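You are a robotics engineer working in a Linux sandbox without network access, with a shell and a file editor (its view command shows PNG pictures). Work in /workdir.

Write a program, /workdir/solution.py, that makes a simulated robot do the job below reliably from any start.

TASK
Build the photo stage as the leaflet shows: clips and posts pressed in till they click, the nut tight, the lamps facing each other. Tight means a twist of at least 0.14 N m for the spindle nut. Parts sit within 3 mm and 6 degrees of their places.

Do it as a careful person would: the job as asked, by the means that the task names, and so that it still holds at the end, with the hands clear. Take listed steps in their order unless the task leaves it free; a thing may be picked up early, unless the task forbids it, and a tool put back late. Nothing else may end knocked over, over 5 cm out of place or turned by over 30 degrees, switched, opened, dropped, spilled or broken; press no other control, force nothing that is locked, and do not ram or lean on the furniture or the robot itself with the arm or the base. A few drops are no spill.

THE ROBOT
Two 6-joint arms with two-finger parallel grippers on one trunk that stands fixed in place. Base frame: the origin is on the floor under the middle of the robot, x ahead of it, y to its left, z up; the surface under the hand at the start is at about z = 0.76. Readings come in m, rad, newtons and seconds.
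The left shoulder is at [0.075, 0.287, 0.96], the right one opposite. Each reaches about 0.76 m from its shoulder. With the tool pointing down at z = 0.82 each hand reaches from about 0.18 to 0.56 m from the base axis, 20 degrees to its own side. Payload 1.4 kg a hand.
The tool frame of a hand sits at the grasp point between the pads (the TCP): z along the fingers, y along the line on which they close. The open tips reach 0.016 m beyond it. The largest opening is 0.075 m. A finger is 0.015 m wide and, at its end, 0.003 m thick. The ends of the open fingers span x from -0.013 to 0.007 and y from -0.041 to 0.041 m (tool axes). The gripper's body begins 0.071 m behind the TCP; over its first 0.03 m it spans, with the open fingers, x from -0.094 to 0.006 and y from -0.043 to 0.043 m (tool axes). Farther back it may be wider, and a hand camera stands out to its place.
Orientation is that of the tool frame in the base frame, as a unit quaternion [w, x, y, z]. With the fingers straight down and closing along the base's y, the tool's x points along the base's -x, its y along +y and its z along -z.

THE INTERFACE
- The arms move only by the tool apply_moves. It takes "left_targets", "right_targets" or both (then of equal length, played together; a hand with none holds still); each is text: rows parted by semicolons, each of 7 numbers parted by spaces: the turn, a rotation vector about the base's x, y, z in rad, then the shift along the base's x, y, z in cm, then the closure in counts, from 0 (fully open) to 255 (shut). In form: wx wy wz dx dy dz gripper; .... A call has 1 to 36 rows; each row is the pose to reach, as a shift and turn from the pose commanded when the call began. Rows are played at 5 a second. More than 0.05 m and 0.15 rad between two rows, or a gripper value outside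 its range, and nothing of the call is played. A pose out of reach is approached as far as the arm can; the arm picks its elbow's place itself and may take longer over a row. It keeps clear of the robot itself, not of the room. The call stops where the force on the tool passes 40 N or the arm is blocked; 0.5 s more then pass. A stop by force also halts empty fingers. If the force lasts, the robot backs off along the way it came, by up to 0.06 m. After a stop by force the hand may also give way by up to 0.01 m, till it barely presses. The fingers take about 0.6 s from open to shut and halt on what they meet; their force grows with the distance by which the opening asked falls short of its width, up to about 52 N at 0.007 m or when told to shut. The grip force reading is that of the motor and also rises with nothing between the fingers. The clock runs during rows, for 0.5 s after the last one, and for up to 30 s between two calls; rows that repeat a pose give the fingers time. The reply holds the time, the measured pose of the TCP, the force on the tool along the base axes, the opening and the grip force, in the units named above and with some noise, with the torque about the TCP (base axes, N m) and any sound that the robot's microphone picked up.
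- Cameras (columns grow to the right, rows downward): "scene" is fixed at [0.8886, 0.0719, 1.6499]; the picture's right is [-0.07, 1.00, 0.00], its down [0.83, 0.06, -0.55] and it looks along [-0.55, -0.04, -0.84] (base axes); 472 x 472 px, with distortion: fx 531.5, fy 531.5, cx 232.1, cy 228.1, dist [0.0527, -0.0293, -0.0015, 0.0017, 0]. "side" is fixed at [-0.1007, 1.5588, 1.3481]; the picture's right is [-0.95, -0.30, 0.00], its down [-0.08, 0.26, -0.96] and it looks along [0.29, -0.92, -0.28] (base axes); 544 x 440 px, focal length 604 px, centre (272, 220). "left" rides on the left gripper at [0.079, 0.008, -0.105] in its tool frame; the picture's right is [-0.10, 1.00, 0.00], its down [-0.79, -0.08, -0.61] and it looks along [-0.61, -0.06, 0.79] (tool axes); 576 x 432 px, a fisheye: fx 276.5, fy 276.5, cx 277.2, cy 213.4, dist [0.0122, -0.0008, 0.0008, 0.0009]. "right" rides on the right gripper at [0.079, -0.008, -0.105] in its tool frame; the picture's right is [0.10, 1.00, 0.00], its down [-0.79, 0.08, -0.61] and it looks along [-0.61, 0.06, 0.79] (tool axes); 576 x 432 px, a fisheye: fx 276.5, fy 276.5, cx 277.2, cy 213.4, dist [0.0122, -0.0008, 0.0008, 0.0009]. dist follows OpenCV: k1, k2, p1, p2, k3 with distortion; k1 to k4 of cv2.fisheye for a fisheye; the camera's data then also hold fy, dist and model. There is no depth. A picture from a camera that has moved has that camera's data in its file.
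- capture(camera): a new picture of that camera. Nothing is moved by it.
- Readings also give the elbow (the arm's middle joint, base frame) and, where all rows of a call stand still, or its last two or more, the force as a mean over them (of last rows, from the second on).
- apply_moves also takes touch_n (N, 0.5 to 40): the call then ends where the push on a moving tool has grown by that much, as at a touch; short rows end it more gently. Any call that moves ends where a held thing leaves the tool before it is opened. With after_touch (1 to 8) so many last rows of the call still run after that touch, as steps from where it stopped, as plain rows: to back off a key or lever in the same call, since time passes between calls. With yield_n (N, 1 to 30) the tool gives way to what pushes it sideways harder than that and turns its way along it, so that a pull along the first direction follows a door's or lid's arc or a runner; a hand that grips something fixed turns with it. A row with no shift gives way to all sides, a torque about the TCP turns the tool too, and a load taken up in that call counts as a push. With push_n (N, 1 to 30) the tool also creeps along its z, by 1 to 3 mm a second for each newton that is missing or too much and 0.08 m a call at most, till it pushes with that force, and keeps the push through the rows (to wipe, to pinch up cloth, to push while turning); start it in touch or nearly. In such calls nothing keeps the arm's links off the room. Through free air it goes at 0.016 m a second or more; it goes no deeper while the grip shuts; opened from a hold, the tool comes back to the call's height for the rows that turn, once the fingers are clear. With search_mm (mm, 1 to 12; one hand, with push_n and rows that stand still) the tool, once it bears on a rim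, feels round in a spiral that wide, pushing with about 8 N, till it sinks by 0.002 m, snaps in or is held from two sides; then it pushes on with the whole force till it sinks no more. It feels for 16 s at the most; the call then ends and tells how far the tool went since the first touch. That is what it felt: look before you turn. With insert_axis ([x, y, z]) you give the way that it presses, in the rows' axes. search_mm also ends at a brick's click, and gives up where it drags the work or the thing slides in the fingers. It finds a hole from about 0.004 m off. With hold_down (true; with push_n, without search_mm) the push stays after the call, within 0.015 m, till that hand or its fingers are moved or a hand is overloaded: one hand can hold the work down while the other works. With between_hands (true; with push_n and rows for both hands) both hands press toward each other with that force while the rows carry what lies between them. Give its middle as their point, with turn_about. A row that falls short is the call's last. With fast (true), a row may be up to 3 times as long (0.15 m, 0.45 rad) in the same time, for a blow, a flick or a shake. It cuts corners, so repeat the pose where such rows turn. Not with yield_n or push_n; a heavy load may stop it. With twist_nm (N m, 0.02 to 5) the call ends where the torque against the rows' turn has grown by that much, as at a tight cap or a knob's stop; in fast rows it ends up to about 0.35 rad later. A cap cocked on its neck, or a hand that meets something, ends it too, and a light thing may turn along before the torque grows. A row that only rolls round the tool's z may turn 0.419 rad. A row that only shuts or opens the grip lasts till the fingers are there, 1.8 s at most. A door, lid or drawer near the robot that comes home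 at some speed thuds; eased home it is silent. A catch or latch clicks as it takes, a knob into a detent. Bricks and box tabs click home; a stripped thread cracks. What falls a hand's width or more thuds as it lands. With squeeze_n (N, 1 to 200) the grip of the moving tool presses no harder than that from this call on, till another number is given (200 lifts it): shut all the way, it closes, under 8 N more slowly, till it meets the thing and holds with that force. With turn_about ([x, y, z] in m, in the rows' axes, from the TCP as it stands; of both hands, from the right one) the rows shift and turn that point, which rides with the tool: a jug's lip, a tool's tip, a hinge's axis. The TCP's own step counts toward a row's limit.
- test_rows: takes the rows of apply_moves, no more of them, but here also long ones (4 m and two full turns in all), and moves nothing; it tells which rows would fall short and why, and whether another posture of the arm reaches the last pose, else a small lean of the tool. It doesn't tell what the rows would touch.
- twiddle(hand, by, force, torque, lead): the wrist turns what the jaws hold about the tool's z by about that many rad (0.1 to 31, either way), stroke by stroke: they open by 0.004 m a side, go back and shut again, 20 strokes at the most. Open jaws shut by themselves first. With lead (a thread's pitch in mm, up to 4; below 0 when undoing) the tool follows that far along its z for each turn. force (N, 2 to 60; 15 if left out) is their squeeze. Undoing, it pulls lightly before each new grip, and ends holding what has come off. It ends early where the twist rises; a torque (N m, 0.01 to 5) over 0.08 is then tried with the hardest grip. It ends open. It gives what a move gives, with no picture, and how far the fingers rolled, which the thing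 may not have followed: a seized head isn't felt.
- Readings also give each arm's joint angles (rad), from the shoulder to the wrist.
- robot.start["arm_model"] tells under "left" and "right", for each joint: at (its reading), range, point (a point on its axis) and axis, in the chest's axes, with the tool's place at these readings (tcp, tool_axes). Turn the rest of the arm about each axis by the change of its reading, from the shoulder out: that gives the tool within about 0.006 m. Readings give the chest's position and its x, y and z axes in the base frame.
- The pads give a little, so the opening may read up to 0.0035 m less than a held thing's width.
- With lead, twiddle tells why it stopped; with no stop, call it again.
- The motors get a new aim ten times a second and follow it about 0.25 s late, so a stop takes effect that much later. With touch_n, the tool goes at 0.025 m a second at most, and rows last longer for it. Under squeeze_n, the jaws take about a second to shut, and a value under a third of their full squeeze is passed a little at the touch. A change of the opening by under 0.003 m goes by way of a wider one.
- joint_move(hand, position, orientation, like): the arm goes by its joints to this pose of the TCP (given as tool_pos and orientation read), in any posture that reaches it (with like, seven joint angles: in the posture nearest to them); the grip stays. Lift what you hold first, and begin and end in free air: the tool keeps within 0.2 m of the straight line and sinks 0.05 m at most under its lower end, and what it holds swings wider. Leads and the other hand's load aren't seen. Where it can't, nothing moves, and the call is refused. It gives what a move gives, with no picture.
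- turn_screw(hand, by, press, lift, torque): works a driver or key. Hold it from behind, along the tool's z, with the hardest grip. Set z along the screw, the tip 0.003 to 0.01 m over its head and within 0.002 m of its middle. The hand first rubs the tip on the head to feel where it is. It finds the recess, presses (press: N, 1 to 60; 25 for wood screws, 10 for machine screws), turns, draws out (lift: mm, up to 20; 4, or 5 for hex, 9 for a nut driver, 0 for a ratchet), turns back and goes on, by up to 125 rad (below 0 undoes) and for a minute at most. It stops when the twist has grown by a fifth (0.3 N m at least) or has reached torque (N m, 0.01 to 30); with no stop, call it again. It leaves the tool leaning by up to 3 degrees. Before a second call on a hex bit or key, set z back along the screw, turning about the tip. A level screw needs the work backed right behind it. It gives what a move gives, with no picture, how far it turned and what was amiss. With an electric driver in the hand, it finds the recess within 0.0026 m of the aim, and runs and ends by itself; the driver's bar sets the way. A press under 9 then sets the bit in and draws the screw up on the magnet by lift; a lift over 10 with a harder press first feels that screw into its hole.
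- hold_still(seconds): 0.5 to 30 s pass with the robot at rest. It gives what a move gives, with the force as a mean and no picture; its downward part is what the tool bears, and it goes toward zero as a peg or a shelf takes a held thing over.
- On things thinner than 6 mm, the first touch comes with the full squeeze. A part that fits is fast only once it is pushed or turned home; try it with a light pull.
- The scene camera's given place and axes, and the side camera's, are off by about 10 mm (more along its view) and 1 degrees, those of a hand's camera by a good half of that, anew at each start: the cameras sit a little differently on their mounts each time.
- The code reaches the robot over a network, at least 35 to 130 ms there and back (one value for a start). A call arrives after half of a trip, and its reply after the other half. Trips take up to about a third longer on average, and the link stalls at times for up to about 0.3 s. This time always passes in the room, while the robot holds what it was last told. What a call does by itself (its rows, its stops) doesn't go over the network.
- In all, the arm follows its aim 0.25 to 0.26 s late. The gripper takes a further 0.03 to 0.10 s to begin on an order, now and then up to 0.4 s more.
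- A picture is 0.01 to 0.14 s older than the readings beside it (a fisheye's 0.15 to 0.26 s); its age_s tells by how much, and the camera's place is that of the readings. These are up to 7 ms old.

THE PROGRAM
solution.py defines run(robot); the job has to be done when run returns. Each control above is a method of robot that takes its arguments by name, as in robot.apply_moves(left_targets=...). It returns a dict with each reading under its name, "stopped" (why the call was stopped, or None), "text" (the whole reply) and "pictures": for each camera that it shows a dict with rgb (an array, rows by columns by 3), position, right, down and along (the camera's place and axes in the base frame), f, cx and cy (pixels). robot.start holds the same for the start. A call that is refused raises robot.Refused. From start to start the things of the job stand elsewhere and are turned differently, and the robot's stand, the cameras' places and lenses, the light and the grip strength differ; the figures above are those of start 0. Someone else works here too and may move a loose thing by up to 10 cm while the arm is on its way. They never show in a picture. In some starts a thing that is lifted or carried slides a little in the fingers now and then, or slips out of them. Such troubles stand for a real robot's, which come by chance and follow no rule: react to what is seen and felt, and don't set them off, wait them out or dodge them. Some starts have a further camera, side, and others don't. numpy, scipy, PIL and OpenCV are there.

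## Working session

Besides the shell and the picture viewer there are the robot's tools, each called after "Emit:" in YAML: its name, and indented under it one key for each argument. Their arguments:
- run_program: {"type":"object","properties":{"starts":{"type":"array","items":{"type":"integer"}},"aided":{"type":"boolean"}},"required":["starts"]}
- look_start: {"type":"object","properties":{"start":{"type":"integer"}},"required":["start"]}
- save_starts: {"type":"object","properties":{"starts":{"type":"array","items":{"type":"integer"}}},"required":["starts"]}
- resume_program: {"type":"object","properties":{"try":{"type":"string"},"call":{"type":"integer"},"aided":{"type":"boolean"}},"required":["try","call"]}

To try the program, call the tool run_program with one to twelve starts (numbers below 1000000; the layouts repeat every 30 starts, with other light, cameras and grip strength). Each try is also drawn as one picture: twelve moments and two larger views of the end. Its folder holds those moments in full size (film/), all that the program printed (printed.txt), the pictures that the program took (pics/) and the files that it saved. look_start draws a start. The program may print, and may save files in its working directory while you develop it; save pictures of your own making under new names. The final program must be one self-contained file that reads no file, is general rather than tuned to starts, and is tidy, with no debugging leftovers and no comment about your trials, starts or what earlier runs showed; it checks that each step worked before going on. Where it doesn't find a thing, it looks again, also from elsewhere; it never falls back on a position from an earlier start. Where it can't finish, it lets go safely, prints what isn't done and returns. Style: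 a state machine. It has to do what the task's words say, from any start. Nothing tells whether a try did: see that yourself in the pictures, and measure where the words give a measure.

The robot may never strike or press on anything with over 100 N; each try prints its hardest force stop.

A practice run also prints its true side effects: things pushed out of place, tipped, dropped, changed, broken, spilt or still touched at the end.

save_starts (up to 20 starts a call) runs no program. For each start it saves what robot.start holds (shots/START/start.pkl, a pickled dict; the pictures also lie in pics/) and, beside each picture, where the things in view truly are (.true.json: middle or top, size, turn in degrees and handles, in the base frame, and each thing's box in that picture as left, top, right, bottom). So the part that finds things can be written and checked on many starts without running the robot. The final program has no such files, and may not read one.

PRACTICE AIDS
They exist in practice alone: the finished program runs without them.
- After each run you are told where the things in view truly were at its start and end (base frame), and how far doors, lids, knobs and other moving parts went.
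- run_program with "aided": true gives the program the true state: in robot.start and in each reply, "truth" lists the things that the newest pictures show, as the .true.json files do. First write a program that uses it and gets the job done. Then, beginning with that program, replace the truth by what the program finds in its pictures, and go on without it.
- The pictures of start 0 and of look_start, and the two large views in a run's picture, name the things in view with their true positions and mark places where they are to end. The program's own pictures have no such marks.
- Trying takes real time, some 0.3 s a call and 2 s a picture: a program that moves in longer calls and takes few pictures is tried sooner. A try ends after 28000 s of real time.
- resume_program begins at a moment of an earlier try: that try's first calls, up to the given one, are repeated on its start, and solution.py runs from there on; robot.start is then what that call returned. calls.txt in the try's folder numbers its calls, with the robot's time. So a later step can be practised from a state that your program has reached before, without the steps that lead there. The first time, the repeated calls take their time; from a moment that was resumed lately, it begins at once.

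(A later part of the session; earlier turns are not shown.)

```bash
cd /workdir; cat src/world.py src/find.py src/ground.py src/room.py
```

```text
# ---------------------------------------------------------------- what is known of the arms and the things
# One Kalman filter holds each arm's errors and each thing's pose. An arm's errors are: joint offsets,
# give under load, play, shift and tilt of its foot, the camera's mount, and a rest that changes as it moves.

OFFSETS, GIVE, PLAY, FOOT, MOUNT, REST = (slice(a, b) for a, b in zip((0, 6, 12, 18, 23, 29), (6, 12, 18, 23, 29, 35)))
ARM_ERRORS = np.r_[[0] * 6, 1, 2, 2, 7, 7, 7, -3, -1.6, -0.5, -2, -3.3, -4.6, [0] * 17] / 1000
ARM_SPREAD = np.r_[[35] * 6, 1, 1.5, 1.5, 4, 4, 4, [2] * 6, 15, 15, 8, 8, 8, 6, 6, 6, 5, 5, 5,
                   2.5, 2.5, 2.5, 0.6, 0.6, 0.6] / 1000


def camera_mount(hand):
    s = SIDE[hand]
    u, _, vt = np.linalg.svd(np.array([[-0.0975 * s, 0.9952, 0], [-0.7868, -0.0770 * s, -0.6123],
                                       [-0.6093, -0.0597 * s, 0.7907]]).T)
    return pose(u @ vt, [0.079, 0.0077 * s, -0.1046])


MOUNTS = {hand: camera_mount(hand) for hand in HANDS}


class Thing:
    """A thing of some kind; T is its pose on its parent, which is the room (None), a hand or another thing."""

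    def __init__(self, name, k):
        self.name, self.kind, self.k, self.solids = name, KINDS[name], k, KINDS[name].solids
        self.parent, self.T, self.found = None, np.eye(4), False


class World:
    def __init__(self, arms):
        self.arms, self.things = arms, []
        self.k = {hand: np.arange(35) + 35 * i for i, hand in enumerate(HANDS)}
        self.errors = {hand: ARM_ERRORS.copy() for hand in HANDS}
        self.P = np.diag(np.tile(ARM_SPREAD, 2) ** 2)
        self.seen_at = {hand: arms[hand].q for hand in HANDS}

    def add(self, name):
        n = len(self.P)
        self.P = np.pad(self.P, (0, 6))
        self.things.append(Thing(name, np.arange(n, n + 6)))
        return self.things[-1]

    def put(self, thing, parent, T, cov):
        """Notes where a thing is, and forgets what was known of its pose."""
        thing.parent, thing.T, thing.found = parent, T, True
        self.P[thing.k], self.P[:, thing.k] = 0, 0
        self.P[np.ix_(thing.k, thing.k)] = cov

    def loosen(self, thing, cov):
        self.P[np.ix_(thing.k, thing.k)] += cov

    def foot(self, hand, x):
        return nudged(pose(None, shoulder(hand)), np.r_[x[FOOT][:2], 0, x[FOOT][2:]]) @ pose(None, -shoulder(hand))

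    def tool(self, hand, e=0):
        """The true pose of a tool, as far as it is known; e is added to the arm's errors."""
        arm, x = self.arms[hand], self.errors[hand] + e
        angles = arm.q + x[OFFSETS] + x[GIVE] * arm.load + x[PLAY] * arm.play
        return nudged(self.foot(hand, x) @ forward(hand, angles), x[REST])

    def rough_tool(self, hand, q):
        x = self.errors[hand]
        return self.foot(hand, x) @ forward(hand, q + x[OFFSETS])

    def joints_for(self, hand, T, exact=True):
        """The readings at which a tool truly has the pose T, or None."""
        x = self.errors[hand]
        angles = inverse(hand, inv(self.foot(hand, x)) @ nudged(T, -x[REST]))
        if angles is None:
            return None
        q = angles - x[OFFSETS]
        return q - x[GIVE] * weight_torque(hand, q) - x[PLAY] * self.arms[hand].play if exact else q

    def pose(self, who, e=None):
        """Pose in the room of a hand or a thing; e is added to the state."""
        if who is None:
            return np.eye(4)
        if who in HANDS:
            return self.tool(who, 0 if e is None else e[self.k[who]])
        return self.pose(who.parent, e) @ (who.T if e is None else nudged(who.T, e[who.k]))

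    def mount(self, hand, e=None):
        return nudged(MOUNTS[hand], self.errors[hand][MOUNT] + (0 if e is None else e[self.k[hand][MOUNT]]))

    def camera(self, hand, e=None):
        return self.pose(hand, e) @ self.mount(hand, e)

    def states_of(self, who):
        return [] if who is None else list(self.k[who]) if who in HANDS else list(who.k) + self.states_of(who.parent)

    def slopes(self, function, *whom):
        """How a pose, given as a function of the state, moves with the states of hands and things."""
        H, T = np.zeros((6, len(self.P))), function(None)
        for k in set(sum((self.states_of(who) for who in whom), [])):
            e = np.zeros(len(self.P))
            e[k] = 1e-5
            H[:, k] = offset(function(e), T) / 1e-5
        return H

    def sight(self, hand, thing):
        """How a thing would seem to move before a hand's camera with the states."""
        cam = self.camera(hand)
        return self.slopes(lambda e: cam @ inv(self.camera(hand, e)) @ self.pose(thing, e), hand, thing)

    def age(self):
        """Lets each arm's rest error fade with the way that the arm has gone."""
        for hand, arm in self.arms.items():
            keep, k = np.exp(-np.linalg.norm(arm.q - self.seen_at[hand]) / 0.6), self.k[hand][REST]
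            self.errors[hand][REST] *= keep
            self.P[k] *= keep
            self.P[:, k] *= keep
            self.P[k, k] += (1 - keep ** 2) * ARM_SPREAD[REST] ** 2
            self.seen_at[hand] = arm.q

    def learn(self, H, info, pull, noise):
        """Takes in a measurement of H times the state, given by its information and its pull."""
        damp = np.linalg.inv(np.eye(len(info)) + info @ noise)
        info, pull = damp @ info, damp @ pull
        cross = self.P @ H.T
        gain = cross @ np.linalg.inv(np.eye(len(info)) + info @ H @ cross)
        e = gain @ pull
        self.P -= gain @ info @ cross.T
        self.P = (self.P + self.P.T) / 2
        for hand in HANDS:
            self.errors[hand] += e[self.k[hand]]
        for thing in self.things:
            thing.T = nudged(thing.T, e[thing.k])

    def bodies(self, but=None):
        """All that could hide a thing from a camera."""
        hands = [(finger_solids(round(arm.width * 1000)), self.pose(hand)) for hand, arm in self.arms.items()]
        return hands + [(t.solids, self.pose(t)) for t in self.things if t.found and t is not but]

    def match(self, view, thing, start=None, search=True, wider=0):
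        """Fits a thing's outline to a picture near where it is thought to be."""
        H = self.sight(view.hand, thing)
        cov = 2 * H @ self.P @ H.T + spread(0.3, 0.3, 0.4, 0.4) + wider
        match = fit(view, self.camera(view.hand), thing.solids, self.pose(thing), cov, self.bodies(thing),
                    start, search)
        match.H = H
        return match

    def believe(self, view, thing, match):
        """Takes in a match; blur makes a thing's size, and so its distance, the less sure the smaller it is."""
        ray = match.T[:3, 3] - self.camera(view.hand)[:3, 3]
        pixels = np.ptp(match.line.at(match.T)[0], axis=0).max() / 2 + 1
        noise = np.diag(np.r_[[0.1 / pixels] * 3, [0.1 * np.linalg.norm(ray) / view.f[0]] * 3] ** 2)
        noise[3:, 3:] += np.outer(ray, ray) * (0.25 / pixels) ** 2
        self.learn(match.H, match.info, match.pull, noise)

    def check_mount(self, view):
        """Learns how a camera sits from the open fingers in its picture."""
        hand = view.hand
        cam = self.mount(hand)
        H = self.slopes(lambda e: cam @ inv(self.mount(hand, e)), hand)
        match = fit(view, cam, self.arms[hand].width, np.eye(4), 2 * H @ self.P @ H.T + spread(0.1, 0.1, 0.3, 0.3),
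                    outline=FingerOutline)
        if match.quality > 0.8:
            self.learn(H, match.info, match.pull, spread(0.05, 0.05, 0.1, 0.1))
        return match.quality > 0.8


# ---------------------------------------------------------------- finding things in pictures

def socket_spots(view):
    """Pixels of dark holes within bright, colourless rims, the clearest first."""
    grey = view.img.min(2)
    spots = []
    for size in (7, 13, 25):
        shut = cv2.morphologyEx(grey, cv2.MORPH_CLOSE, cv2.getStructuringElement(cv2.MORPH_ELLIPSE, (size, size)))
        opened = cv2.morphologyEx(shut, cv2.MORPH_OPEN, np.ones((2 * size + 5, 2 * size + 5), np.uint8))
        holes = ((shut - grey > 0.4 * shut) & (shut > 1.25 * opened + 12)).astype(np.uint8)
        n, labels, stats, centres = cv2.connectedComponentsWithStats(holes)
        for i in range(1, n):
            x, y, w, h, area = stats[i]
            if area < max(4, 0.5 * w * h) or max(w, h) > 2.2 * size or not view.inside(centres[i], 6):
                continue
            a = np.linspace(0, 2 * np.pi, 16, endpoint=False)
            ring = np.c_[np.cos(a) * (w + 1), np.sin(a) * (h + 1)] / 2
            cuts = view.sample(centres[i] + np.linspace(0.9, 3.2, 14)[:, None, None] * ring, grey)
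            rim, ground = cuts[:9].max(0), cuts[7:].min(0)
            clear = np.percentile((rim - np.maximum(ground, grey[labels == i].min())) / (rim + 10), 20)
            if clear > 0.15:
                spots.append((clear, centres[i]))
    kept = []
    for _, uv in sorted(spots, key=lambda spot: -spot[0]):
        if all(np.linalg.norm(uv - other) > 6 for other in kept):
            kept.append(uv)
    return np.array(kept[:14]).reshape(-1, 2)


def base_guesses(view, cam):
    """Poses of the base at which three or four of its sockets lie on spots, the best first."""
    uv = socket_spots(view)
    uv = uv[(view.bearing(uv) @ cam[2, :3]) < -0.2]
    at = view.on_level(uv, BASE_TOP, cam)[:, :2] @ [1, 1j]
    marks = np.array(POST_SOCKETS + CLIP_SOCKETS) @ [0.001, 0.001j]
    guesses = {}
    for i, j in itertools.permutations(range(len(at)), 2):
        for a, b in itertools.combinations(range(4), 2):
            turn = (at[j] - at[i]) / (marks[b] - marks[a])
            miss = np.abs(at[i] + turn * (marks[:, None] - marks[a]) - at)
            hit, nearest = miss.min(1) < 0.02, miss.argmin(1)
            if abs(np.log(abs(turn))) < 0.25 and hit.sum() >= 3:
                centre = at[i] - turn * marks[a]
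                T = pose(rz(np.angle(turn)), [centre.real, centre.imag, BASE_TOP])
                guesses[tuple(np.where(hit, nearest, -1))] = T
    ranked = []
    for pairs, T0 in guesses.items():
        pairs, T = np.array(pairs), T0
        P, goal = np.c_[marks.real, marks.imag, np.zeros(4)][pairs >= 0], uv[pairs[pairs >= 0]]
        prior = np.linalg.inv(spread(3, 20, 50, 20))
        for _ in range(5):
            now = view.project(apply(T, P), cam).ravel()
            J = np.array([view.project(apply(nudged(T, e), P), cam).ravel() - now for e in np.eye(6) * 1e-5]).T / 1e-5
            T = nudged(T, np.linalg.solve(J.T @ J + prior, J.T @ (goal.ravel() - now) - prior @ offset(T, T0)))
        cost = ((view.project(apply(T, P), cam) - goal) ** 2).sum() + offset(T, T0) @ prior @ offset(T, T0)
        ranked.append((cost - 10 * len(P), T))
    return [T for _, T in sorted(ranked, key=lambda guess: guess[0])[:4]]


# ---------------------------------------------------------------- searching the table in many pictures at once

CELL = 0.0025
WHOLE_TABLE = ((0.16, -0.66), (0.84, 0.72))
CAMERA_DOUBT = spread(0.3, 0.3, 1.0, 1.0)


def uncovered(view):
    """Where a hand's picture is not covered by its own gripper."""
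    uv = np.stack(np.meshgrid(np.arange(2, view.w, 4), np.arange(2, view.h, 4)), -1)
    rays = view.bearing(uv.reshape(-1, 2)) @ view.cam[:3, :3].T
    free = np.isinf(cast(view.hands, view.cam[:3, 3], rays)[0]).reshape(uv.shape[:2])
    free &= view.inside(uv) & (uv[..., 1] < 0.69 * view.h)
    return cv2.resize(cv2.erode(free.astype(np.float32), np.ones((5, 5))), (view.w, view.h))


def worth(view, points):
    """Pixels of points, and how much a picture tells of them: the more, the nearer and steeper it sees them."""
    uv, ray = view.project(points, view.cam), view.cam[:3, 3] - points
    far = np.linalg.norm(ray, axis=-1)
    return uv, view.sample(uv, view.free) * view.inside(uv) * np.clip(ray[..., 2] / far - 0.35, 0, 1) / (far / 0.3) ** 2


def floor_at(bodies, xy):
    """The height of what lies under some places."""
    eye = np.array([0.45, 0.0, 100.0])
    rays = unit(np.c_[xy.reshape(-1, 2), np.full(xy.size // 2, BOARD)] - eye)
    return np.maximum(eye[2] + cast(bodies, eye, rays)[0] * rays[:, 2], TABLE).reshape(xy.shape[:-1])


class Ground:
    """Pictures laid over a grid of places, at some height over the bodies that bear things."""

    def __init__(self, views, area, bodies=()):
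        self.views = views
        self.xy = np.stack(np.meshgrid(*(np.arange(a, b, CELL) for a, b in zip(*area)), indexing='ij'), -1)
        self.floor = floor_at(bodies, self.xy)

    def mean(self, z, read):
        total = weights = 0
        for view in self.views:
            uv, weight = worth(view, np.dstack([self.xy, self.floor + z]))
            total, weights = total + weight * read(view, uv), weights + weight
        return total / (weights + 0.03)

    def tinted(self, paint, z):
        return self.mean(z, lambda view, uv: view.sample(uv, tint(view, paint))).astype(np.float32)

    def edges(self, z):
        """The mean edge at each place, as a complex number of twice its direction."""
        def read(view, uv):
            grey = cv2.GaussianBlur(np.log(view.sample(uv).mean(2) + 15), (0, 0), 0.7)
            g = cv2.Sobel(grey, -1, 0, 1) / 8 + 1j * cv2.Sobel(grey, -1, 1, 0) / 8
            return g * g / (np.abs(g) * (np.abs(g) + 0.03) + 1e-9)
        return self.mean(z, read)

    @staticmethod
    def stencil(radius):
        k = np.arange(-int(radius / CELL) - 1, int(radius / CELL) + 2) * CELL
        return np.stack(np.meshgrid(k, k, indexing='ij'), -1)

    @staticmethod
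    def cover(field, inner, outer):
        kernel = inner / inner.sum() - outer / outer.sum()
        return cv2.filter2D(field, -1, kernel.astype(np.float32), borderType=cv2.BORDER_CONSTANT)

    def spots(self, paint, z, hole, radius):
        """How much each place is the middle of a patch of some colour."""
        r = np.linalg.norm(self.stencil(1.3 * radius + 0.01), axis=-1)
        outer = (r > 1.3 * radius) & (r < 1.3 * radius + 0.01) | (r < 0.7 * hole)
        return self.cover(self.tinted(paint, z), (r >= hole) & (r < 0.9 * radius), outer)[None], [0.0]

    def oblongs(self, z, half):
        """How much each place is, in each turn, the middle of an oblong of edges; its weakest sides count most."""
        field, at = self.edges(z), self.stencil(np.hypot(*half) + 0.004)
        yaws, scores = np.arange(0, np.pi, np.pi / 18), []
        for yaw in yaws:
            local = at @ rz(yaw)[:2, :2]
            along = (field * np.exp(-2j * yaw)).real.astype(np.float32)
            sides = []
            for k, s in itertools.product((0, 1), (-1, 1)):
                side = np.exp(-0.5 * ((local[..., k] - s * half[k]) / 0.002) ** 2) * (np.abs(local[..., 1 - k]) < half[1 - k])
                sides.append((1 - 2 * k) * cv2.filter2D(along, -1, (side / side.sum()).astype(np.float32)))
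            scores.append(np.tensordot([0.4, 0.3, 0.2, 0.1], np.sort(sides, axis=0), 1))
        r = np.linalg.norm(at, axis=-1) < min(half)
        return np.array(scores) * cv2.filter2D(self.tinted('grey', z), -1, r / r.sum()) ** 2, yaws

    def racks(self):
        """How much each place is, in each turn, the middle of the board, going by its wooden racks."""
        field, at = self.tinted('wood', 0.019), self.stencil(0.36)
        yaws, scores = np.arange(-np.pi, np.pi, np.pi / 60), []
        for yaw in yaws:
            depth = np.min([(np.abs(at @ rz(yaw)[:2, :2] - s.middle[:2]) - np.ptp(s.corners, axis=0)[:2] / 2).max(-1)
                            for s in KINDS['board'].solids[1:4]], axis=0)
            scores.append(self.cover(field, depth < 0, (depth > 0.006) & (depth < 0.02)))
        return np.array(scores), yaws

    def peaks(self, votes, count, apart, taken=()):
        """The best places and turns, away from each other and from the (point, radius) that are taken."""
        scores, yaws = votes
        best, found = scores.max(0) * (self.floor < BASE_TOP + 0.04), []
        for point, radius in taken:
            best[np.linalg.norm(self.xy - point[:2], axis=-1) < radius] = 0
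        while len(found) < count and best.max() > max(0.06, 0.4 * found[0][2] if found else 0):
            k = np.unravel_index(best.argmax(), best.shape)
            found.append((np.r_[self.xy[k], self.floor[k]], yaws[scores[:, k[0], k[1]].argmax()], best[k]))
            best[np.linalg.norm(self.xy - self.xy[k], axis=-1) < apart] = 0
        return found


class Guess:
    """A pose that a thing may have, fitted to one picture after another."""

    def __init__(self, kind, T, cov):
        self.kind, self.T, self.cov, self.scores = kind, T, cov, []

    def test(self, view, others, learn=True):
        match = fit(view, view.cam, self.kind.solids, self.T, learn * self.cov + CAMERA_DOUBT, view.hands + others)
        self.scores.append(match.score)
        if learn and match.quality > 0.4:
            damp = np.linalg.inv(np.eye(6) + match.info @ CAMERA_DOUBT)
            self.cov = np.linalg.inv(np.linalg.inv(self.cov) + damp @ match.info)
            self.T = nudged(self.T, self.cov @ damp @ match.pull)

    @property
    def score(self):
        return np.mean(self.scores)


def best_views(views, point, others, count):
    """Pictures that show a point well and from different sides."""
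    ways = [unit(view.cam[:3, 3] - point) for view in views]
    worths = np.array([worth(view, point + 0.012 * np.r_[np.eye(3), -np.eye(3)])[1].mean() for view in views])
    for i, view in enumerate(views):
        hit = cast(others, view.cam[:3, 3], -ways[i][None])[0][0]
        worths[i] *= hit > np.linalg.norm(view.cam[:3, 3] - point) - 0.02
    chosen = []
    while len(chosen) < count and worths.max() > 0.02:
        k = worths.argmax()
        chosen.append(views[k])
        worths *= np.minimum(np.linalg.norm(np.array(ways) - ways[k], axis=1) / 0.5, 1)
    return chosen


def likeliest(guesses, views, others):
    """Sifts guesses picture by picture, and scores the last ones afresh."""
    for view in views:
        for guess in guesses:
            guess.test(view, others)
        guesses = sorted(guesses, key=lambda guess: -guess.score)[:max(3, len(guesses) // 2)]
    for guess in guesses[:4]:
        guess.scores = []
        for view in views:
            guess.test(view, others, False)
    return max(guesses[:4], key=lambda guess: guess.score)


# ---------------------------------------------------------------- keeping clear

STAND = [box('black', (-90, 158), (-450, 450), (790, 860))] + [Disc('black', 48, 860, 1000, (60, y)) for y in (-300, 300)]
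RAISE = np.array([0, -1.0, 0, 1.0, 0, 0])


@functools.lru_cache(None)
def hand_balls(hand, width):
    """Balls (x, y, z, radius) that fill a hand, in its tool frame; the width is in mm."""
    balls = []
    for z in (16, 12, 8, 3, -3, -10, -18, -27, -37, -48, -60, -70):
        back, thick = max(-6 - (16 - z) * 0.885, -80), np.interp(z, (-70, -44, -14, 16), (27, 21, 8.5, 2.8))
        for x in np.linspace(back, 6.3, int((6.3 - back) / (6 + (16 - z) / 11)) + 1):
            balls += [(x, s * (width / 2 + y), z, 0) for s in (-1, 1) for y in (0, thick)]
    balls += [(x, y, -80, 11) for x in np.linspace(-85, -3, 6) for y in np.linspace(-37, 37, 6)]
    balls += [(-44, 0, z, 33) for z in (-110, -138, -166)] + [(x, 0, -116, 10) for x in range(-5, 75, 15)]
    balls.append((86, 8 * SIDE[hand], -114, 22))
    return np.array(balls) / 1000


def moved(T, balls):
    return np.c_[apply(T, balls[:, :3]), balls[:, 3]]


def balls_gap(A, B):
    return (cdist(A[:, :3], B[:, :3]) - A[:, 3:] - B[:, 3]).min()


def arm_balls(hand, q):
    """Balls along the wrist and the forearm, then five along the upper arm."""
    P, axes, _ = chain(hand, q)
    links = [[P[4] + 0.04 * axes[4], (P[3] + P[4]) / 2], np.linspace(P[3], P[2], 6)[:-1], np.linspace(P[2], P[1], 6)[:-1]]
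    return np.c_[np.concatenate(links), np.full(12, 0.036)]


class Room:
    """What one hand has to keep clear of, as things stand now; "but" leaves things out."""

    def __init__(self, world, hand, but=(), other=True):
        self.world, self.hand = world, hand
        bodies = [(STAND, np.eye(4))]
        bodies += [(t.solids, world.pose(t)) for t in world.things if t.found and t.parent != hand and t not in but]
        self.solids = [(s, inv(T)) for solids, T in bodies for s in solids if s.thick]
        self.middles = np.array([apply(inv(T), s.middle) for s, T in self.solids])
        self.sizes = np.array([s.size for s, _ in self.solids])
        self.load = [np.pad(apply(t.T, t.kind.skin), ((0, 0), (0, 1))) for t in world.things
                     if t.found and t.parent == hand and t not in but]
        self.other = None
        if other:
            mate = world.arms[OTHER[hand]]
            self.other = self.balls(mate.hand, mate.q, world.tool(mate.hand), mate.width)

    def balls(self, hand, q, T, width, load=()):
        return np.concatenate([moved(T, b) for b in [hand_balls(hand, round(width * 1000))] + list(load)]
                              + [arm_balls(hand, q)])

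    def clearance(self, q, width, T=None, far=0.03):
        """The least gap between the hand with its load and anything else, up to far."""
        T = self.world.rough_tool(self.hand, q) if T is None else T
        balls = self.balls(self.hand, q, T, width, self.load)
        P, r = balls[:-5, :3], balls[:-5, 3]
        least = min(far, (P[:, 2] - r).min() - TABLE, balls_gap(balls[:-12], balls[-5:]))
        near = cdist(self.middles, P) - r - self.sizes[:, None] < least
        for i in np.flatnonzero(near.any(1)):
            solid, into = self.solids[i]
            least = min(least, (solid.depth(apply(into, P[near[i]])) - r[near[i]]).min())
        if self.other is not None and balls_gap(balls[::4], self.other[::4]) < 0.1:
            least = min(least, balls_gap(balls, self.other) - 0.003)
        return least

    def passable(self, a, b, width, margin):
        n = int(np.abs((b - a) * [0.6, 0.6, 0.5, 0.3, 0.25, 0.15]).sum() / 0.02) + 2
        order = sorted(range(1, n), key=lambda i: -(i & -i))
        return all(self.clearance(a + (b - a) * i / n, width) >= margin for i in order)

    def route(self, a, b, width):
        """Corners of a free way between two sets of joint angles, or None."""
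        margin = min(0.02, 0.8 * self.clearance(a, width), 0.8 * self.clearance(b, width))
        margin = margin if margin > 0 else 1.3 * margin - 0.001

        def free(p, q):
            return leeway(q) > -0.03 and self.clearance(q, width) >= margin and self.passable(p, q, width, margin)

        if free(a, b):
            return [a, b]
        trees = [[[q]] + [[q, q + i * RAISE] for i in (0.15, 0.35, 0.6) if free(q, q + i * RAISE)] for q in (a, b)]
        for first, last in sorted(itertools.product(*trees), key=lambda ends: ends[1][-1][3] + ends[0][-1][3]):
            if free(first[-1], last[-1]):
                return first + last[::-1]
        rng = np.random.default_rng(0)
        for i in range(500):
            tree, others = trees[i % 2], trees[1 - i % 2]
            branch = tree[rng.integers(len(tree))]
            q = branch[-1] + rng.choice([0.1, 0.2, 0.4]) * (rng.normal(0, 1, 6) + 0.4 * RAISE)
            if leeway(q) > 0.03 and free(branch[-1], q):
                tree.append(branch + [q])
                other = min(others, key=lambda way: np.abs(way[-1] - q)[:5].sum())
                if free(q, other[-1]):
                    way = (tree[-1] + other[::-1])[::1 - 2 * (i % 2)]
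                    for k in range(len(way) - 2, 0, -1):
                        if free(way[k - 1], way[k + 1]):
                            del way[k]
                    return way
        return None


def viewpoints(world, hand, target, near, far, count=150, leans=(-0.5, 0.7), aside=0.2, seed=0):
    """Joint angles and tool poses from which a hand's camera has a point in the free part of its picture."""
    rng = np.random.default_rng(seed)
    out = np.arctan2(*(target - shoulder(hand))[1::-1])
    for _ in range(count):
        R = tool_pose((0, 0, 0), out + rng.uniform(-1.8, 1.8), rng.uniform(*leans))[:3, :3] @ rx(rng.uniform(-0.4, 0.4))
        ray = R @ unit([-rng.uniform(0.12, 0.36), rng.uniform(-aside, aside), 1])
        T = pose(R, target - ray * rng.uniform(near, far) - R @ MOUNTS[hand][:3, 3])
        q = world.joints_for(hand, T, False)
        if leeway(q) > 0.08:
            yield q, T
```

```bash
cd /workdir; cat src/plan.py src/seats.py src/body.py
```

```text
# ---------------------------------------------------------------- choosing grasps

SIDE_GAP = 0.007
LIFT = 0.045
Option = collections.namedtuple('Option', 'cost hand grasp pose')
Plan = collections.namedtuple('Plan', 'take way then')


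class Grasp:
    """A pose of the tool on a part, the point between the pads, and the part's width there.
    A flat grasp reaches down to what the part lies on; a rough one only serves to shift it."""

    def __init__(self, T, point, width, cost=0.0, flat=False, rough=False):
        self.T, self.point, self.width, self.cost, self.flat, self.rough = T, point, width, cost, flat, rough
        self.opening = min(OPENING, width + 2 * SIDE_GAP - 0.004 * rough)

    def turned(self, turn):
        return Grasp(turn @ self.T, apply(turn, self.point), self.width, self.cost, self.flat, self.rough)


def hand_gap(hand, T, width, P):
    """How far some points are from a hand at the pose T."""
    P = apply(inv(T), P)
    return min(s.depth(P).min() for s in finger_solids(round(width * 1000)))


def hand_points(hand, T, width):
    balls = hand_balls(hand, round(width * 1000))
    return apply(T, balls[balls[:, 3] == 0, :3])


@functools.lru_cache(None)
def grasps_of(name):
    kind, grasps = KINDS[name], []
    for hold in kind.holds:
        frame = {'x': rz(np.pi / 2), 'y': np.eye(3), 'z': rx(np.pi / 2)}[hold.axis]
        flips = (0, np.pi) if len(kind.turns) == 1 or hold.axis == 'z' else (0,)
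        for lean, flip in itertools.product(np.radians(np.arange(-180, 180, 6) + 2), flips):
            R = frame @ rz(flip) @ ry(-lean) @ DOWN
            T = pose(R, hold.point - hold.depth * R[:, 2])
            if hold.floor is not None:
                if abs(lean) > 0.85:
                    continue
                T[2, 3] += hold.floor - apply(T, [(-0.006, 0, 0.016), (0.0063, 0, 0.016)])[:, 2].min()
            P = hand_points('left', T, hold.width + 0.002)
            palm = finger_solids(0)[2].depth(apply(inv(T), kind.skin)).min()
            if palm > 0.01 and min(s.depth(P).min() for s in kind.solids if s.thick) > 0:
                grasps.append(Grasp(T, apply(T, hold.depth * UP), hold.width, hold.cost, hold.floor is not None))
    return grasps


def rough_grasps(kind, P):
    """Grasps from all sides on a part that lies at P, whichever way its faces look."""
    points, grasps = apply(P, kind.skin), []
    middle, low, top = apply(P, kind.middle), points[:, 2].min(), points[:, 2].max()
    for heading in np.radians(np.arange(0, 360, 8)):
        across = rz(heading)[:, 1]
        reach = (points - middle) @ across
        skew = np.arccos(np.abs(across @ P[:3, :3]).max())
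        for lean, sunk in itertools.product(np.radians([-20, 0, 15, 27, 35, 39, 43, 47, 51]), (0.017, 0.011, 0.007)):
            point = np.r_[(middle + across * (reach.max() + reach.min()) / 2)[:2], max(top - sunk, low + 0.003) + 0.002]
            grasps.append(Grasp(inv(P) @ backed(tool_pose(point, heading, lean), 0.012), apply(inv(P), point),
                                np.ptp(reach), 2 * skew + 60 * (0.017 - sunk), rough=True))
    return grasps


def hands_gap(giver, A, a, taker, B, b):
    """The gap between two hands with these poses and openings."""
    if balls_gap(*(moved(T, balls[balls[:, 3] > 0]) for T, balls in
                   ((A, hand_balls(giver, 0)), (B, hand_balls(taker, 0))))) < 0.006:
        return 0.0
    return min(hand_gap(giver, A, a, hand_points(taker, B, b)), hand_gap(taker, B, b, hand_points(giver, A, a)))


def backed(T, d):
    return T @ pose(None, -d * UP)


class Planner:
    """Finds how to bring a thing to a pose: straight, by way of the board, or from hand to hand."""

    def __init__(self, world, thing, board):
        self.world, self.thing, self.board, self.kind = world, thing, board, thing.kind
        self.rooms = {hand: Room(world, hand, but=[thing], other=False) for hand in HANDS}
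        self.held = thing.parent in HANDS
        self.stances = {}

    def effort(self, hand, grasp, P, rise, slack):
        T = P @ grasp.T
        if T[2, 2] > 0.2:
            return np.inf
        least = leeway(self.world.joints_for(hand, T, False))
        if least >= slack:
            least = min(least, 0.03 + leeway(self.world.joints_for(hand, shifted(T, rise * UP), False)))
        return np.inf if least < slack else 4 * max(0, 0.25 - least) + (1 + T[2, 2])

    def squeeze(self, hand, grasp, P, rise, need):
        """A cost for how little room an open hand has on its way down to a grasp."""
        least = 0.008
        for h in (0.0025, 0.02, rise):
            T = shifted(P @ grasp.T, h * UP)
            gap_here = self.rooms[hand].clearance(self.world.joints_for(hand, T, False), grasp.opening, T, 0.008)
            if gap_here < need:
                return np.inf
            least = min(least, gap_here + 0.004 * (grasp.flat and h < 0.01))
        return 100 * (0.008 - least)

    def best(self, hand, grasp, goals, rise, bound=np.inf, easy=False):
        """The cheapest of some (cost, pose) goals for one grasp, or None."""
        slack, need = (0.0, 0.0005) if easy else (0.03, 0.002)
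        found = None
        efforts = [(cost + self.effort(hand, grasp, P, rise, slack), i) for i, (cost, P) in enumerate(goals)]
        for cost, i in sorted(efforts):
            if cost >= bound:
                break
            cost += self.squeeze(hand, grasp, goals[i][1], rise, need)
            if cost < bound:
                bound, found = cost, Option(cost, hand, grasp, goals[i][1])
        return found

    def options(self, goals, rise, grasps=None):
        """All grasps that serve at one of the goals, the cheapest first."""
        found = [self.best(hand, grasp, goals, rise) for hand in HANDS for grasp in grasps or grasps_of(self.thing.name)]
        return sorted((o._replace(cost=o.cost + o.grasp.cost) for o in found if o), key=lambda o: o.cost)

    def alike(self, P, cost=0.0):
        return [(cost, P @ turn) for turn in self.kind.turns]

    def straight(self, starts, goals, rise, suits=None):
        """The cheapest pair of a start and one of the goals with the same grasp, or None."""
        bound, found = np.inf, None
        for start in starts:
            if start.cost >= bound:
                continue
            some = goals if suits is None else [goal for goal in goals if suits(start, goal[1])]
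            end = self.best(start.hand, start.grasp, some, rise, bound - start.cost, self.held)
            if end:
                bound, found = start.cost + end.cost, (start, end)
        return found

    def spots(self, count=5):
        """Free places on the board, within reach of both hands where that can be."""
        B, size = self.world.pose(self.board), self.kind.size
        room = self.rooms['left']
        places = apply(B, [(x, y, 0) for x in np.arange(-0.135, 0.14, 0.015) for y in np.arange(-0.29, 0.3, 0.015)])
        inside = (np.abs(apply(inv(B), places)[:, :2]) < np.array([0.155, 0.315]) - size).all(1)
        free = np.min([s.depth(apply(into, places + 0.005 * UP)) for s, into in room.solids
                       if s is not self.board.solids[0]], axis=0) - size
        far = np.max([np.abs(np.linalg.norm((places - shoulder(h))[:, :2], axis=1) - 0.36) for h in HANDS], axis=0)
        costs = np.where(inside & (free > 0.008), 6 * far + 25 * np.maximum(0.04 - free, 0), np.inf)
        chosen = []
        for i in np.argsort(costs):
            if costs[i] < np.inf and len(chosen) < count and all(np.linalg.norm(places[i] - p) > 0.05 for p in chosen):
                chosen.append(places[i])
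        return chosen

    def layings(self, rest):
        """Poses in which the thing could be put down in one way of lying."""
        upright = abs(rest[2, 2]) > 0.9
        yaws = np.arange(0, 2 * np.pi / (len(self.kind.turns) if upright else 1) - 0.01, np.pi / 9)
        return [pose(rz(yaw), spot) @ rest for spot in self.spots() for yaw in yaws]

    def stops(self, rest, ends):
        """Where the thing could be put down so that one of the ending grasps can take it from there."""
        goals = []
        for P in self.layings(rest):
            bound = np.inf
            for end in ends[:30]:
                again = self.best(end.hand, end.grasp, self.alike(P), LIFT, bound - end.cost)
                bound = end.cost + again.cost if again else bound
            goals += self.alike(P, bound) if bound < np.inf else []
        return goals

    def handy(self, rest):
        """Places to put the thing down at where no end is in sight yet, with costs left to chance."""
        rng = np.random.default_rng(int(1e6 * abs(self.world.pose(self.thing)[0, 3])))
        return [goal for P in self.layings(rest) for goal in self.alike(P, rng.uniform(0, 2) - rest[2, 2])]

    def meeting(self, start, taker, grasp):
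        """Where in the air the thing could be while both hands hold it."""
        giver, world = start.hand, self.world
        if giver not in self.stances:
            rng, self.stances[giver] = np.random.default_rng(0), []
            for _ in range(2500):
                T = tool_pose(rng.uniform((0.3, -0.1, 0.95), (0.48, 0.1, 1.1)),
                              -SIDE[giver] * rng.uniform(-0.6, 2.2), rng.uniform(-0.3, 1.9))
                T[:3, :3] = T[:3, :3] @ rz(rng.uniform(-1.8, 1.8))
                qs = [world.joints_for(giver, backed(T, d), False) for d in (0, 0.04)]
                if min(map(leeway, qs)) > 0.12:
                    self.stances[giver].append((min(map(leeway, qs)), qs[0], T))
        found, across = [], inv(start.grasp.T) @ grasp.T
        for least, q, T in self.stances[giver]:
            other = world.joints_for(taker, T @ across, False)
            if leeway(other) > 0.1:
                least = min(least, leeway(other), leeway(world.joints_for(taker, backed(T @ across, 0.05), False)))
                found += [(min(least, 0.35) - 0.3 * T[2, 3], len(found), q, T, other)] if least > 0.1 else []
        for _, _, q, T, other in sorted(found, reverse=True)[:25]:
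            room, P = self.rooms[giver], T @ inv(start.grasp.T)
            mine, theirs = room.balls(giver, q, T, 0.02), room.balls(taker, other, T @ across, 0.02)
            if (min(balls_gap(mine[-12:], theirs), balls_gap(theirs[-12:], mine)) > 0.02
                    and apply(P, self.kind.skin)[:, 2].min() > 0.92 and room.clearance(q, 0.02, T) > 0.025
                    and self.rooms[taker].clearance(other, 0.02, T @ across) > 0.025):
                return P
        return None

    def through_air(self, starts, ends):
        need = 0.002 if self.held else 0.004
        pairs = []
        for start, turn in itertools.product(starts, self.kind.turns[::2 if self.kind.round else 1]):
            for end in ends:
                along = start.grasp.T[:3, 2] @ turn[:3, :3] @ end.grasp.T[:3, 2]
                if end.hand != start.hand and along < 0.35:
                    pairs.append((start.cost + end.cost + max(along, -0.4), len(pairs), start, end, turn))
        searches = 0
        for _, _, start, end, turn in sorted(pairs)[:6000]:
            a, b = start.grasp, end.grasp.turned(turn)
            if all(hands_gap(start.hand, backed(a.T, da), wa, end.hand, backed(b.T, db), wb) > need for da, wa, db, wb in
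                   ((0, a.width, 0, b.opening), (0, a.opening, 0, b.width), (0, a.width, 0.012, b.opening),
                    (0.012, a.opening, 0, b.width))):
                P, searches = self.meeting(start, end.hand, b), searches + 1
                if P is not None:
                    return start, Option(end.cost, end.hand, b, P)
                if searches > 120:
                    break
        return None

    def starts(self, grasp=None):
        now = self.world.pose(self.thing)
        return [Option(0.0, self.thing.parent, grasp, now)] if self.held else self.options(self.alike(now), LIFT)

    def direct(self, starts, goal, step):
        """The grasp and the turn with which the thing goes straight to its seat; a nut needs room to turn on."""
        def spins(start, P):
            return all(leeway(self.world.joints_for(start.hand, P @ pose(rz(-a)) @ start.grasp.T, False)) > 0.08
                       for a in (0.5, 1.0, 1.5))

        return self.straight([start for start in starts if not start.grasp.rough], self.alike(goal), step.rise,
                             spins if step.fix == 'screw' else None)

    def plan(self, goal, step, grasp=None):
        """The next grasp and what to do with it; grasp is the present one where the thing is held."""
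        now, starts = self.world.pose(self.thing), self.starts(grasp)
        found = self.direct(starts, goal, step)
        if found:
            return Plan(found[0], 'seat', found[1])
        ends = self.options(self.alike(goal), step.rise)
        if not ends:
            raise Trouble('the place of the %s is out of reach' % step.title)
        rests = sorted(self.kind.rests, key=lambda rest: (rest[2, 2] < 0.9, -rest[2, :3] @ now[2, :3]))[:2]
        stops = functools.lru_cache(None)(lambda i: self.stops(rests[i], ends))
        for i in range(len(rests)):
            found = starts and self.straight(starts, stops(i), LIFT)
            if found:
                return Plan(found[0], 'board', found[1])
        if rests and not self.held:
            starts = starts + self.options([(1.0, now)], LIFT, rough_grasps(self.kind, now))
        if rests and (not self.held or grasp.rough):
            lying = min((rest @ turn for rest in self.kind.rests for turn in self.kind.turns),
                        key=lambda rest: -rest[2, :3] @ now[2, :3])
            found = self.straight(starts[:20], self.stops(lying, ends) or self.handy(lying), LIFT)
            if found:
                return Plan(found[0], 'board', found[1])
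        starts = [start for start in starts if not start.grasp.rough]
        found = self.through_air(starts, ends)
        if found:
            return Plan(found[0], 'air', found[1])
        found = self.straight(starts[:12], [goal for rest in self.kind.rests for goal in self.handy(rest)], LIFT)
        if found:
            return Plan(found[0], 'board', found[1])
        raise Trouble('no way to bring the %s to its place' % step.title)


# ---------------------------------------------------------------- the job, as the leaflet shows it

class Step:
    """A part and its seat: the step whose part carries it (else the base), its pose there (mm, degrees),
    how far it slides in, from how high over that it is lined up, and how it is made fast."""

    def __init__(self, title, name, host, point, yaw, entry, hover=14, fix=None):
        self.title, self.name, self.host, self.fix = title, name, host, fix
        self.seat = pose(rz(np.radians(yaw)), np.array(point) / 1000)
        self.entry, self.hover, self.rise = entry / 1000, hover / 1000, (entry + hover + 10) / 1000
        self.thing, self.done = None, False


def leaflet_steps():
    steps = [Step('bearing ring', 'ring', None, SPINDLE + (0,), 0, 36.6),
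             Step('platter', 'platter', None, SPINDLE + (10,), 0, 26.6),
             Step('spindle nut', 'nut', None, SPINDLE + (27,), 0, 9.6, fix='screw'),
             Step('plinth', 'plinth', None, SPINDLE + (15,), 0, 12, 24)]
    posts = [Step(side + ' post', 'post', None, at + (-13,), 0, 13, fix='click') for side, at in zip(HANDS, POST_SOCKETS)]
    clips = [Step(side + ' clip', 'clip', None, at + (-11,), 90, 11, fix='click') for side, at in zip(HANDS, CLIP_SOCKETS)]
    lamps = [Step(side + ' lamp', 'lamp', post, (0, 0, 73.3), -90 * SIDE[side], 11.7) for side, post in zip(HANDS, posts)]
    filters = [Step(name + ' filter', name, lamp, (13.6, 0, 2.9), 0, 33.1) for name, lamp in zip(('orange', 'blue'), lamps)]
    backdrop = Step('backdrop', 'backdrop', None, (CLIP_SOCKETS[0][0], 0, 5.8), 90, 17.2)
    return steps + posts + clips + lamps + filters + [backdrop]


# ---------------------------------------------------------------- moving and looking

def park_pose(hand):
    return tool_pose([0.28, 0.47 * SIDE[hand], 1.05], 0.6 * SIDE[hand], 0.4)


class Body:
    """The robot with what it knows: free moves, exact moves and pictures."""

    def __init__(self, robot):
        self.robot = robot
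        self.arms = {hand: Arm(robot, hand) for hand in HANDS}
        for hand in HANDS:
            self.arms[hand].mate = self.arms[OTHER[hand]]
        self.world = World(self.arms)

    def joints_for(self, hand, T):
        q = self.world.joints_for(hand, T)
        if leeway(q) < -0.04:
            raise Trouble('out of reach of the %s hand' % hand)
        return q

    def travel(self, hand, q, width=None, but=(), polite=True):
        """Goes to joint angles by a free way, opening to a width; politely, the other hand first makes room."""
        arm, grip = self.arms[hand], None if width is None else counts(width)
        width = max(arm.width, width or 0)
        if polite:
            self.make_room(hand, [q])
        for _ in range(4):
            if not arm.sure:
                arm.anchor()
            way = Room(self.world, hand, but).route(arm.q, q, width)
            if way is None and polite:
                self.park(OTHER[hand])
                way = Room(self.world, hand, but).route(arm.q, q, width)
            if way is None:
                raise Trouble('no free way for the %s hand' % hand)
            goals = []
            for a, b in zip(way, way[1:]):
                sweep = np.abs((b - a) * [0.5, 0.5, 0.45, 0.25, 0.2, 0.2]).max()
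                n = int(sweep / 0.026) + 2
                goals += [a + (b - a) * (0.5 - 0.5 * np.cos(np.pi * (i + 1) / n)) for i in range(n)]
            done = arm.follow(goals, grip)
            self.world.age()
            if done:
                return
        raise Trouble('the %s hand was stopped on its way' % hand)

    def travel_to(self, hand, T, width=None, but=(), polite=True):
        self.travel(hand, self.joints_for(hand, T), width, but, polite)

    def park(self, hand):
        if gap(self.world.tool(hand), park_pose(hand))[0] > 0.05:
            self.travel_to(hand, park_pose(hand), polite=False)

    def make_room(self, hand, postures):
        """Parks the other hand if it is near any of these postures."""
        room = Room(self.world, hand)
        if any(balls_gap(room.balls(hand, q, self.world.rough_tool(hand, q), OPENING, room.load), room.other) < 0.04
               for q in postures):
            self.park(OTHER[hand])

    def glide(self, hand, T, step=0.012):
        """Moves a tool along a straight line."""
        arm = self.arms[hand]
        if not arm.sure:
            arm.anchor()
        start = self.world.tool(hand)
        far, turn = gap(start, T)
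        n = int(max(far / step, turn / 0.06)) + 2
        done = arm.follow([self.joints_for(hand, between(start, T, 0.5 - 0.5 * np.cos(np.pi * (i + 1) / n)))
                           for i in range(n)])
        self.world.age()
        return done

    def lift(self, hand, height):
        """Raises a tool straight up, by less where the arm is too short."""
        T = self.world.tool(hand)
        for h in np.arange(height, 0.004, -0.005):
            if leeway(self.world.joints_for(hand, shifted(T, h * UP))) > -0.02:
                return self.glide(hand, shifted(T, h * UP), 0.009)
        return False

    def miss(self, hand, T, point):
        """The nudge that would take a tool to the pose T, about a point that rides with it."""
        return offset(T @ pose(None, point), self.world.tool(hand) @ pose(None, point))

    def slopes(self, hand, point):
        q = self.arms[hand].q + self.world.errors[hand][OFFSETS]
        return jacobian(hand, q, apply(forward(hand, q), point))

    def line_up(self, hand, T, point, within, turn_matters=True):
        """Sets the other joints so that a dip of the shoulder brings the tool to T; gives the miss that is left."""
        arm = self.arms[hand]
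        weights = 1 / np.array([0.025, 0.025, 0.012 if turn_matters else 0.2, within, within, within])
        arm.ease()
        for attempt in range(10):
            e, J = self.miss(hand, T, point), self.slopes(hand, point)
            left = e - J[:, 1] * e[5] / J[5, 1]
            size = np.linalg.norm(left * weights)
            if size < 1.1 + 0.06 * attempt or attempt == 9:
                break
            best = None
            for joints in itertools.product((0, 1), (1,), (0, 1), (0, 1), (0, 1), (0, 1)):
                k = np.flatnonzero(joints)
                A = (J * weights[:, None])[:, k]
                dq = np.zeros(6)
                dq[k] = np.linalg.lstsq(A, e * weights, rcond=None)[0]
                cost = np.linalg.norm(A @ dq[k] - e * weights) + np.dot(joints, [0.7, 0, 1.0, 0.25, 0.15, 0.1])
                if sum(joints) > 1 and (best is None or cost < best[0]):
                    best = cost, dq, np.array(joints, bool) & (np.arange(6) != 1)
            _, dq, joints = best
            sinks = -(J[5] * joints) @ dq
            if sinks > 0.002 and -e[5] - sinks < 0.009:
                arm.dip(sinks / J[5, 1], 0.01)
            if not arm.swing(arm.q + dq, joints):
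                raise Trouble('the %s hand was stopped' % hand)
        self.world.age()
        return np.linalg.norm(left[3:])

    def dip(self, hand, depth, point=(0, 0, 0)):
        """Lowers a point on the shoulder's arc (or raises it, for a depth below zero)."""
        lever = -self.slopes(hand, point)[5, 1]
        return self.arms[hand].dip(depth / lever, 0.003 / lever)

    def push(self, hand, point, force, travel=0.0, wiggle=0.0, rows=5):
        """Presses a point down with a force and along some way, while the wrist may wiggle it."""
        arm, J, T = self.arms[hand], self.slopes(hand, point), self.world.tool(hand)
        ends = [self.world.joints_for(hand, shifted(T, -d * UP)) for d in (0, max(travel, 0.001))]
        way = np.zeros(6) if ends[0] is None or ends[1] is None else (ends[1] - ends[0]) / max(travel, 0.001)
        ahead, back = arm.band(arm.q)
        goal = arm.q + np.where(way > 0, ahead, -back) * np.minimum(np.abs(way), 1) - J[5] * force / STIFFNESS
        aims = []
        for i in range(1, rows + 1):
            phase, fade = i * np.pi / 3, min(1, i / 2, (rows - i) / 3)
            shake = wiggle * fade * np.array([0, 0, 0, 0.02 * np.cos(phase), 0.016 * np.sin(phase), 0.016 * np.cos(phase / 2)])
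            aims.append(arm.aim + (goal - arm.aim) * min(1, i / 3) + way * travel * min(1, i / (rows - 1)) + shake)
        return arm.send(aims)

    def look(self, hand):
        arm = self.arms[hand]
        for _ in range(4):
            before = arm.q
            arm.rest(1)
            if np.abs(arm.q - before).max() < 0.0025:
                break
        self.world.age()
        view = View(self.robot.capture(camera=hand)['pictures'][hand])
        view.hand = hand
        return view
```

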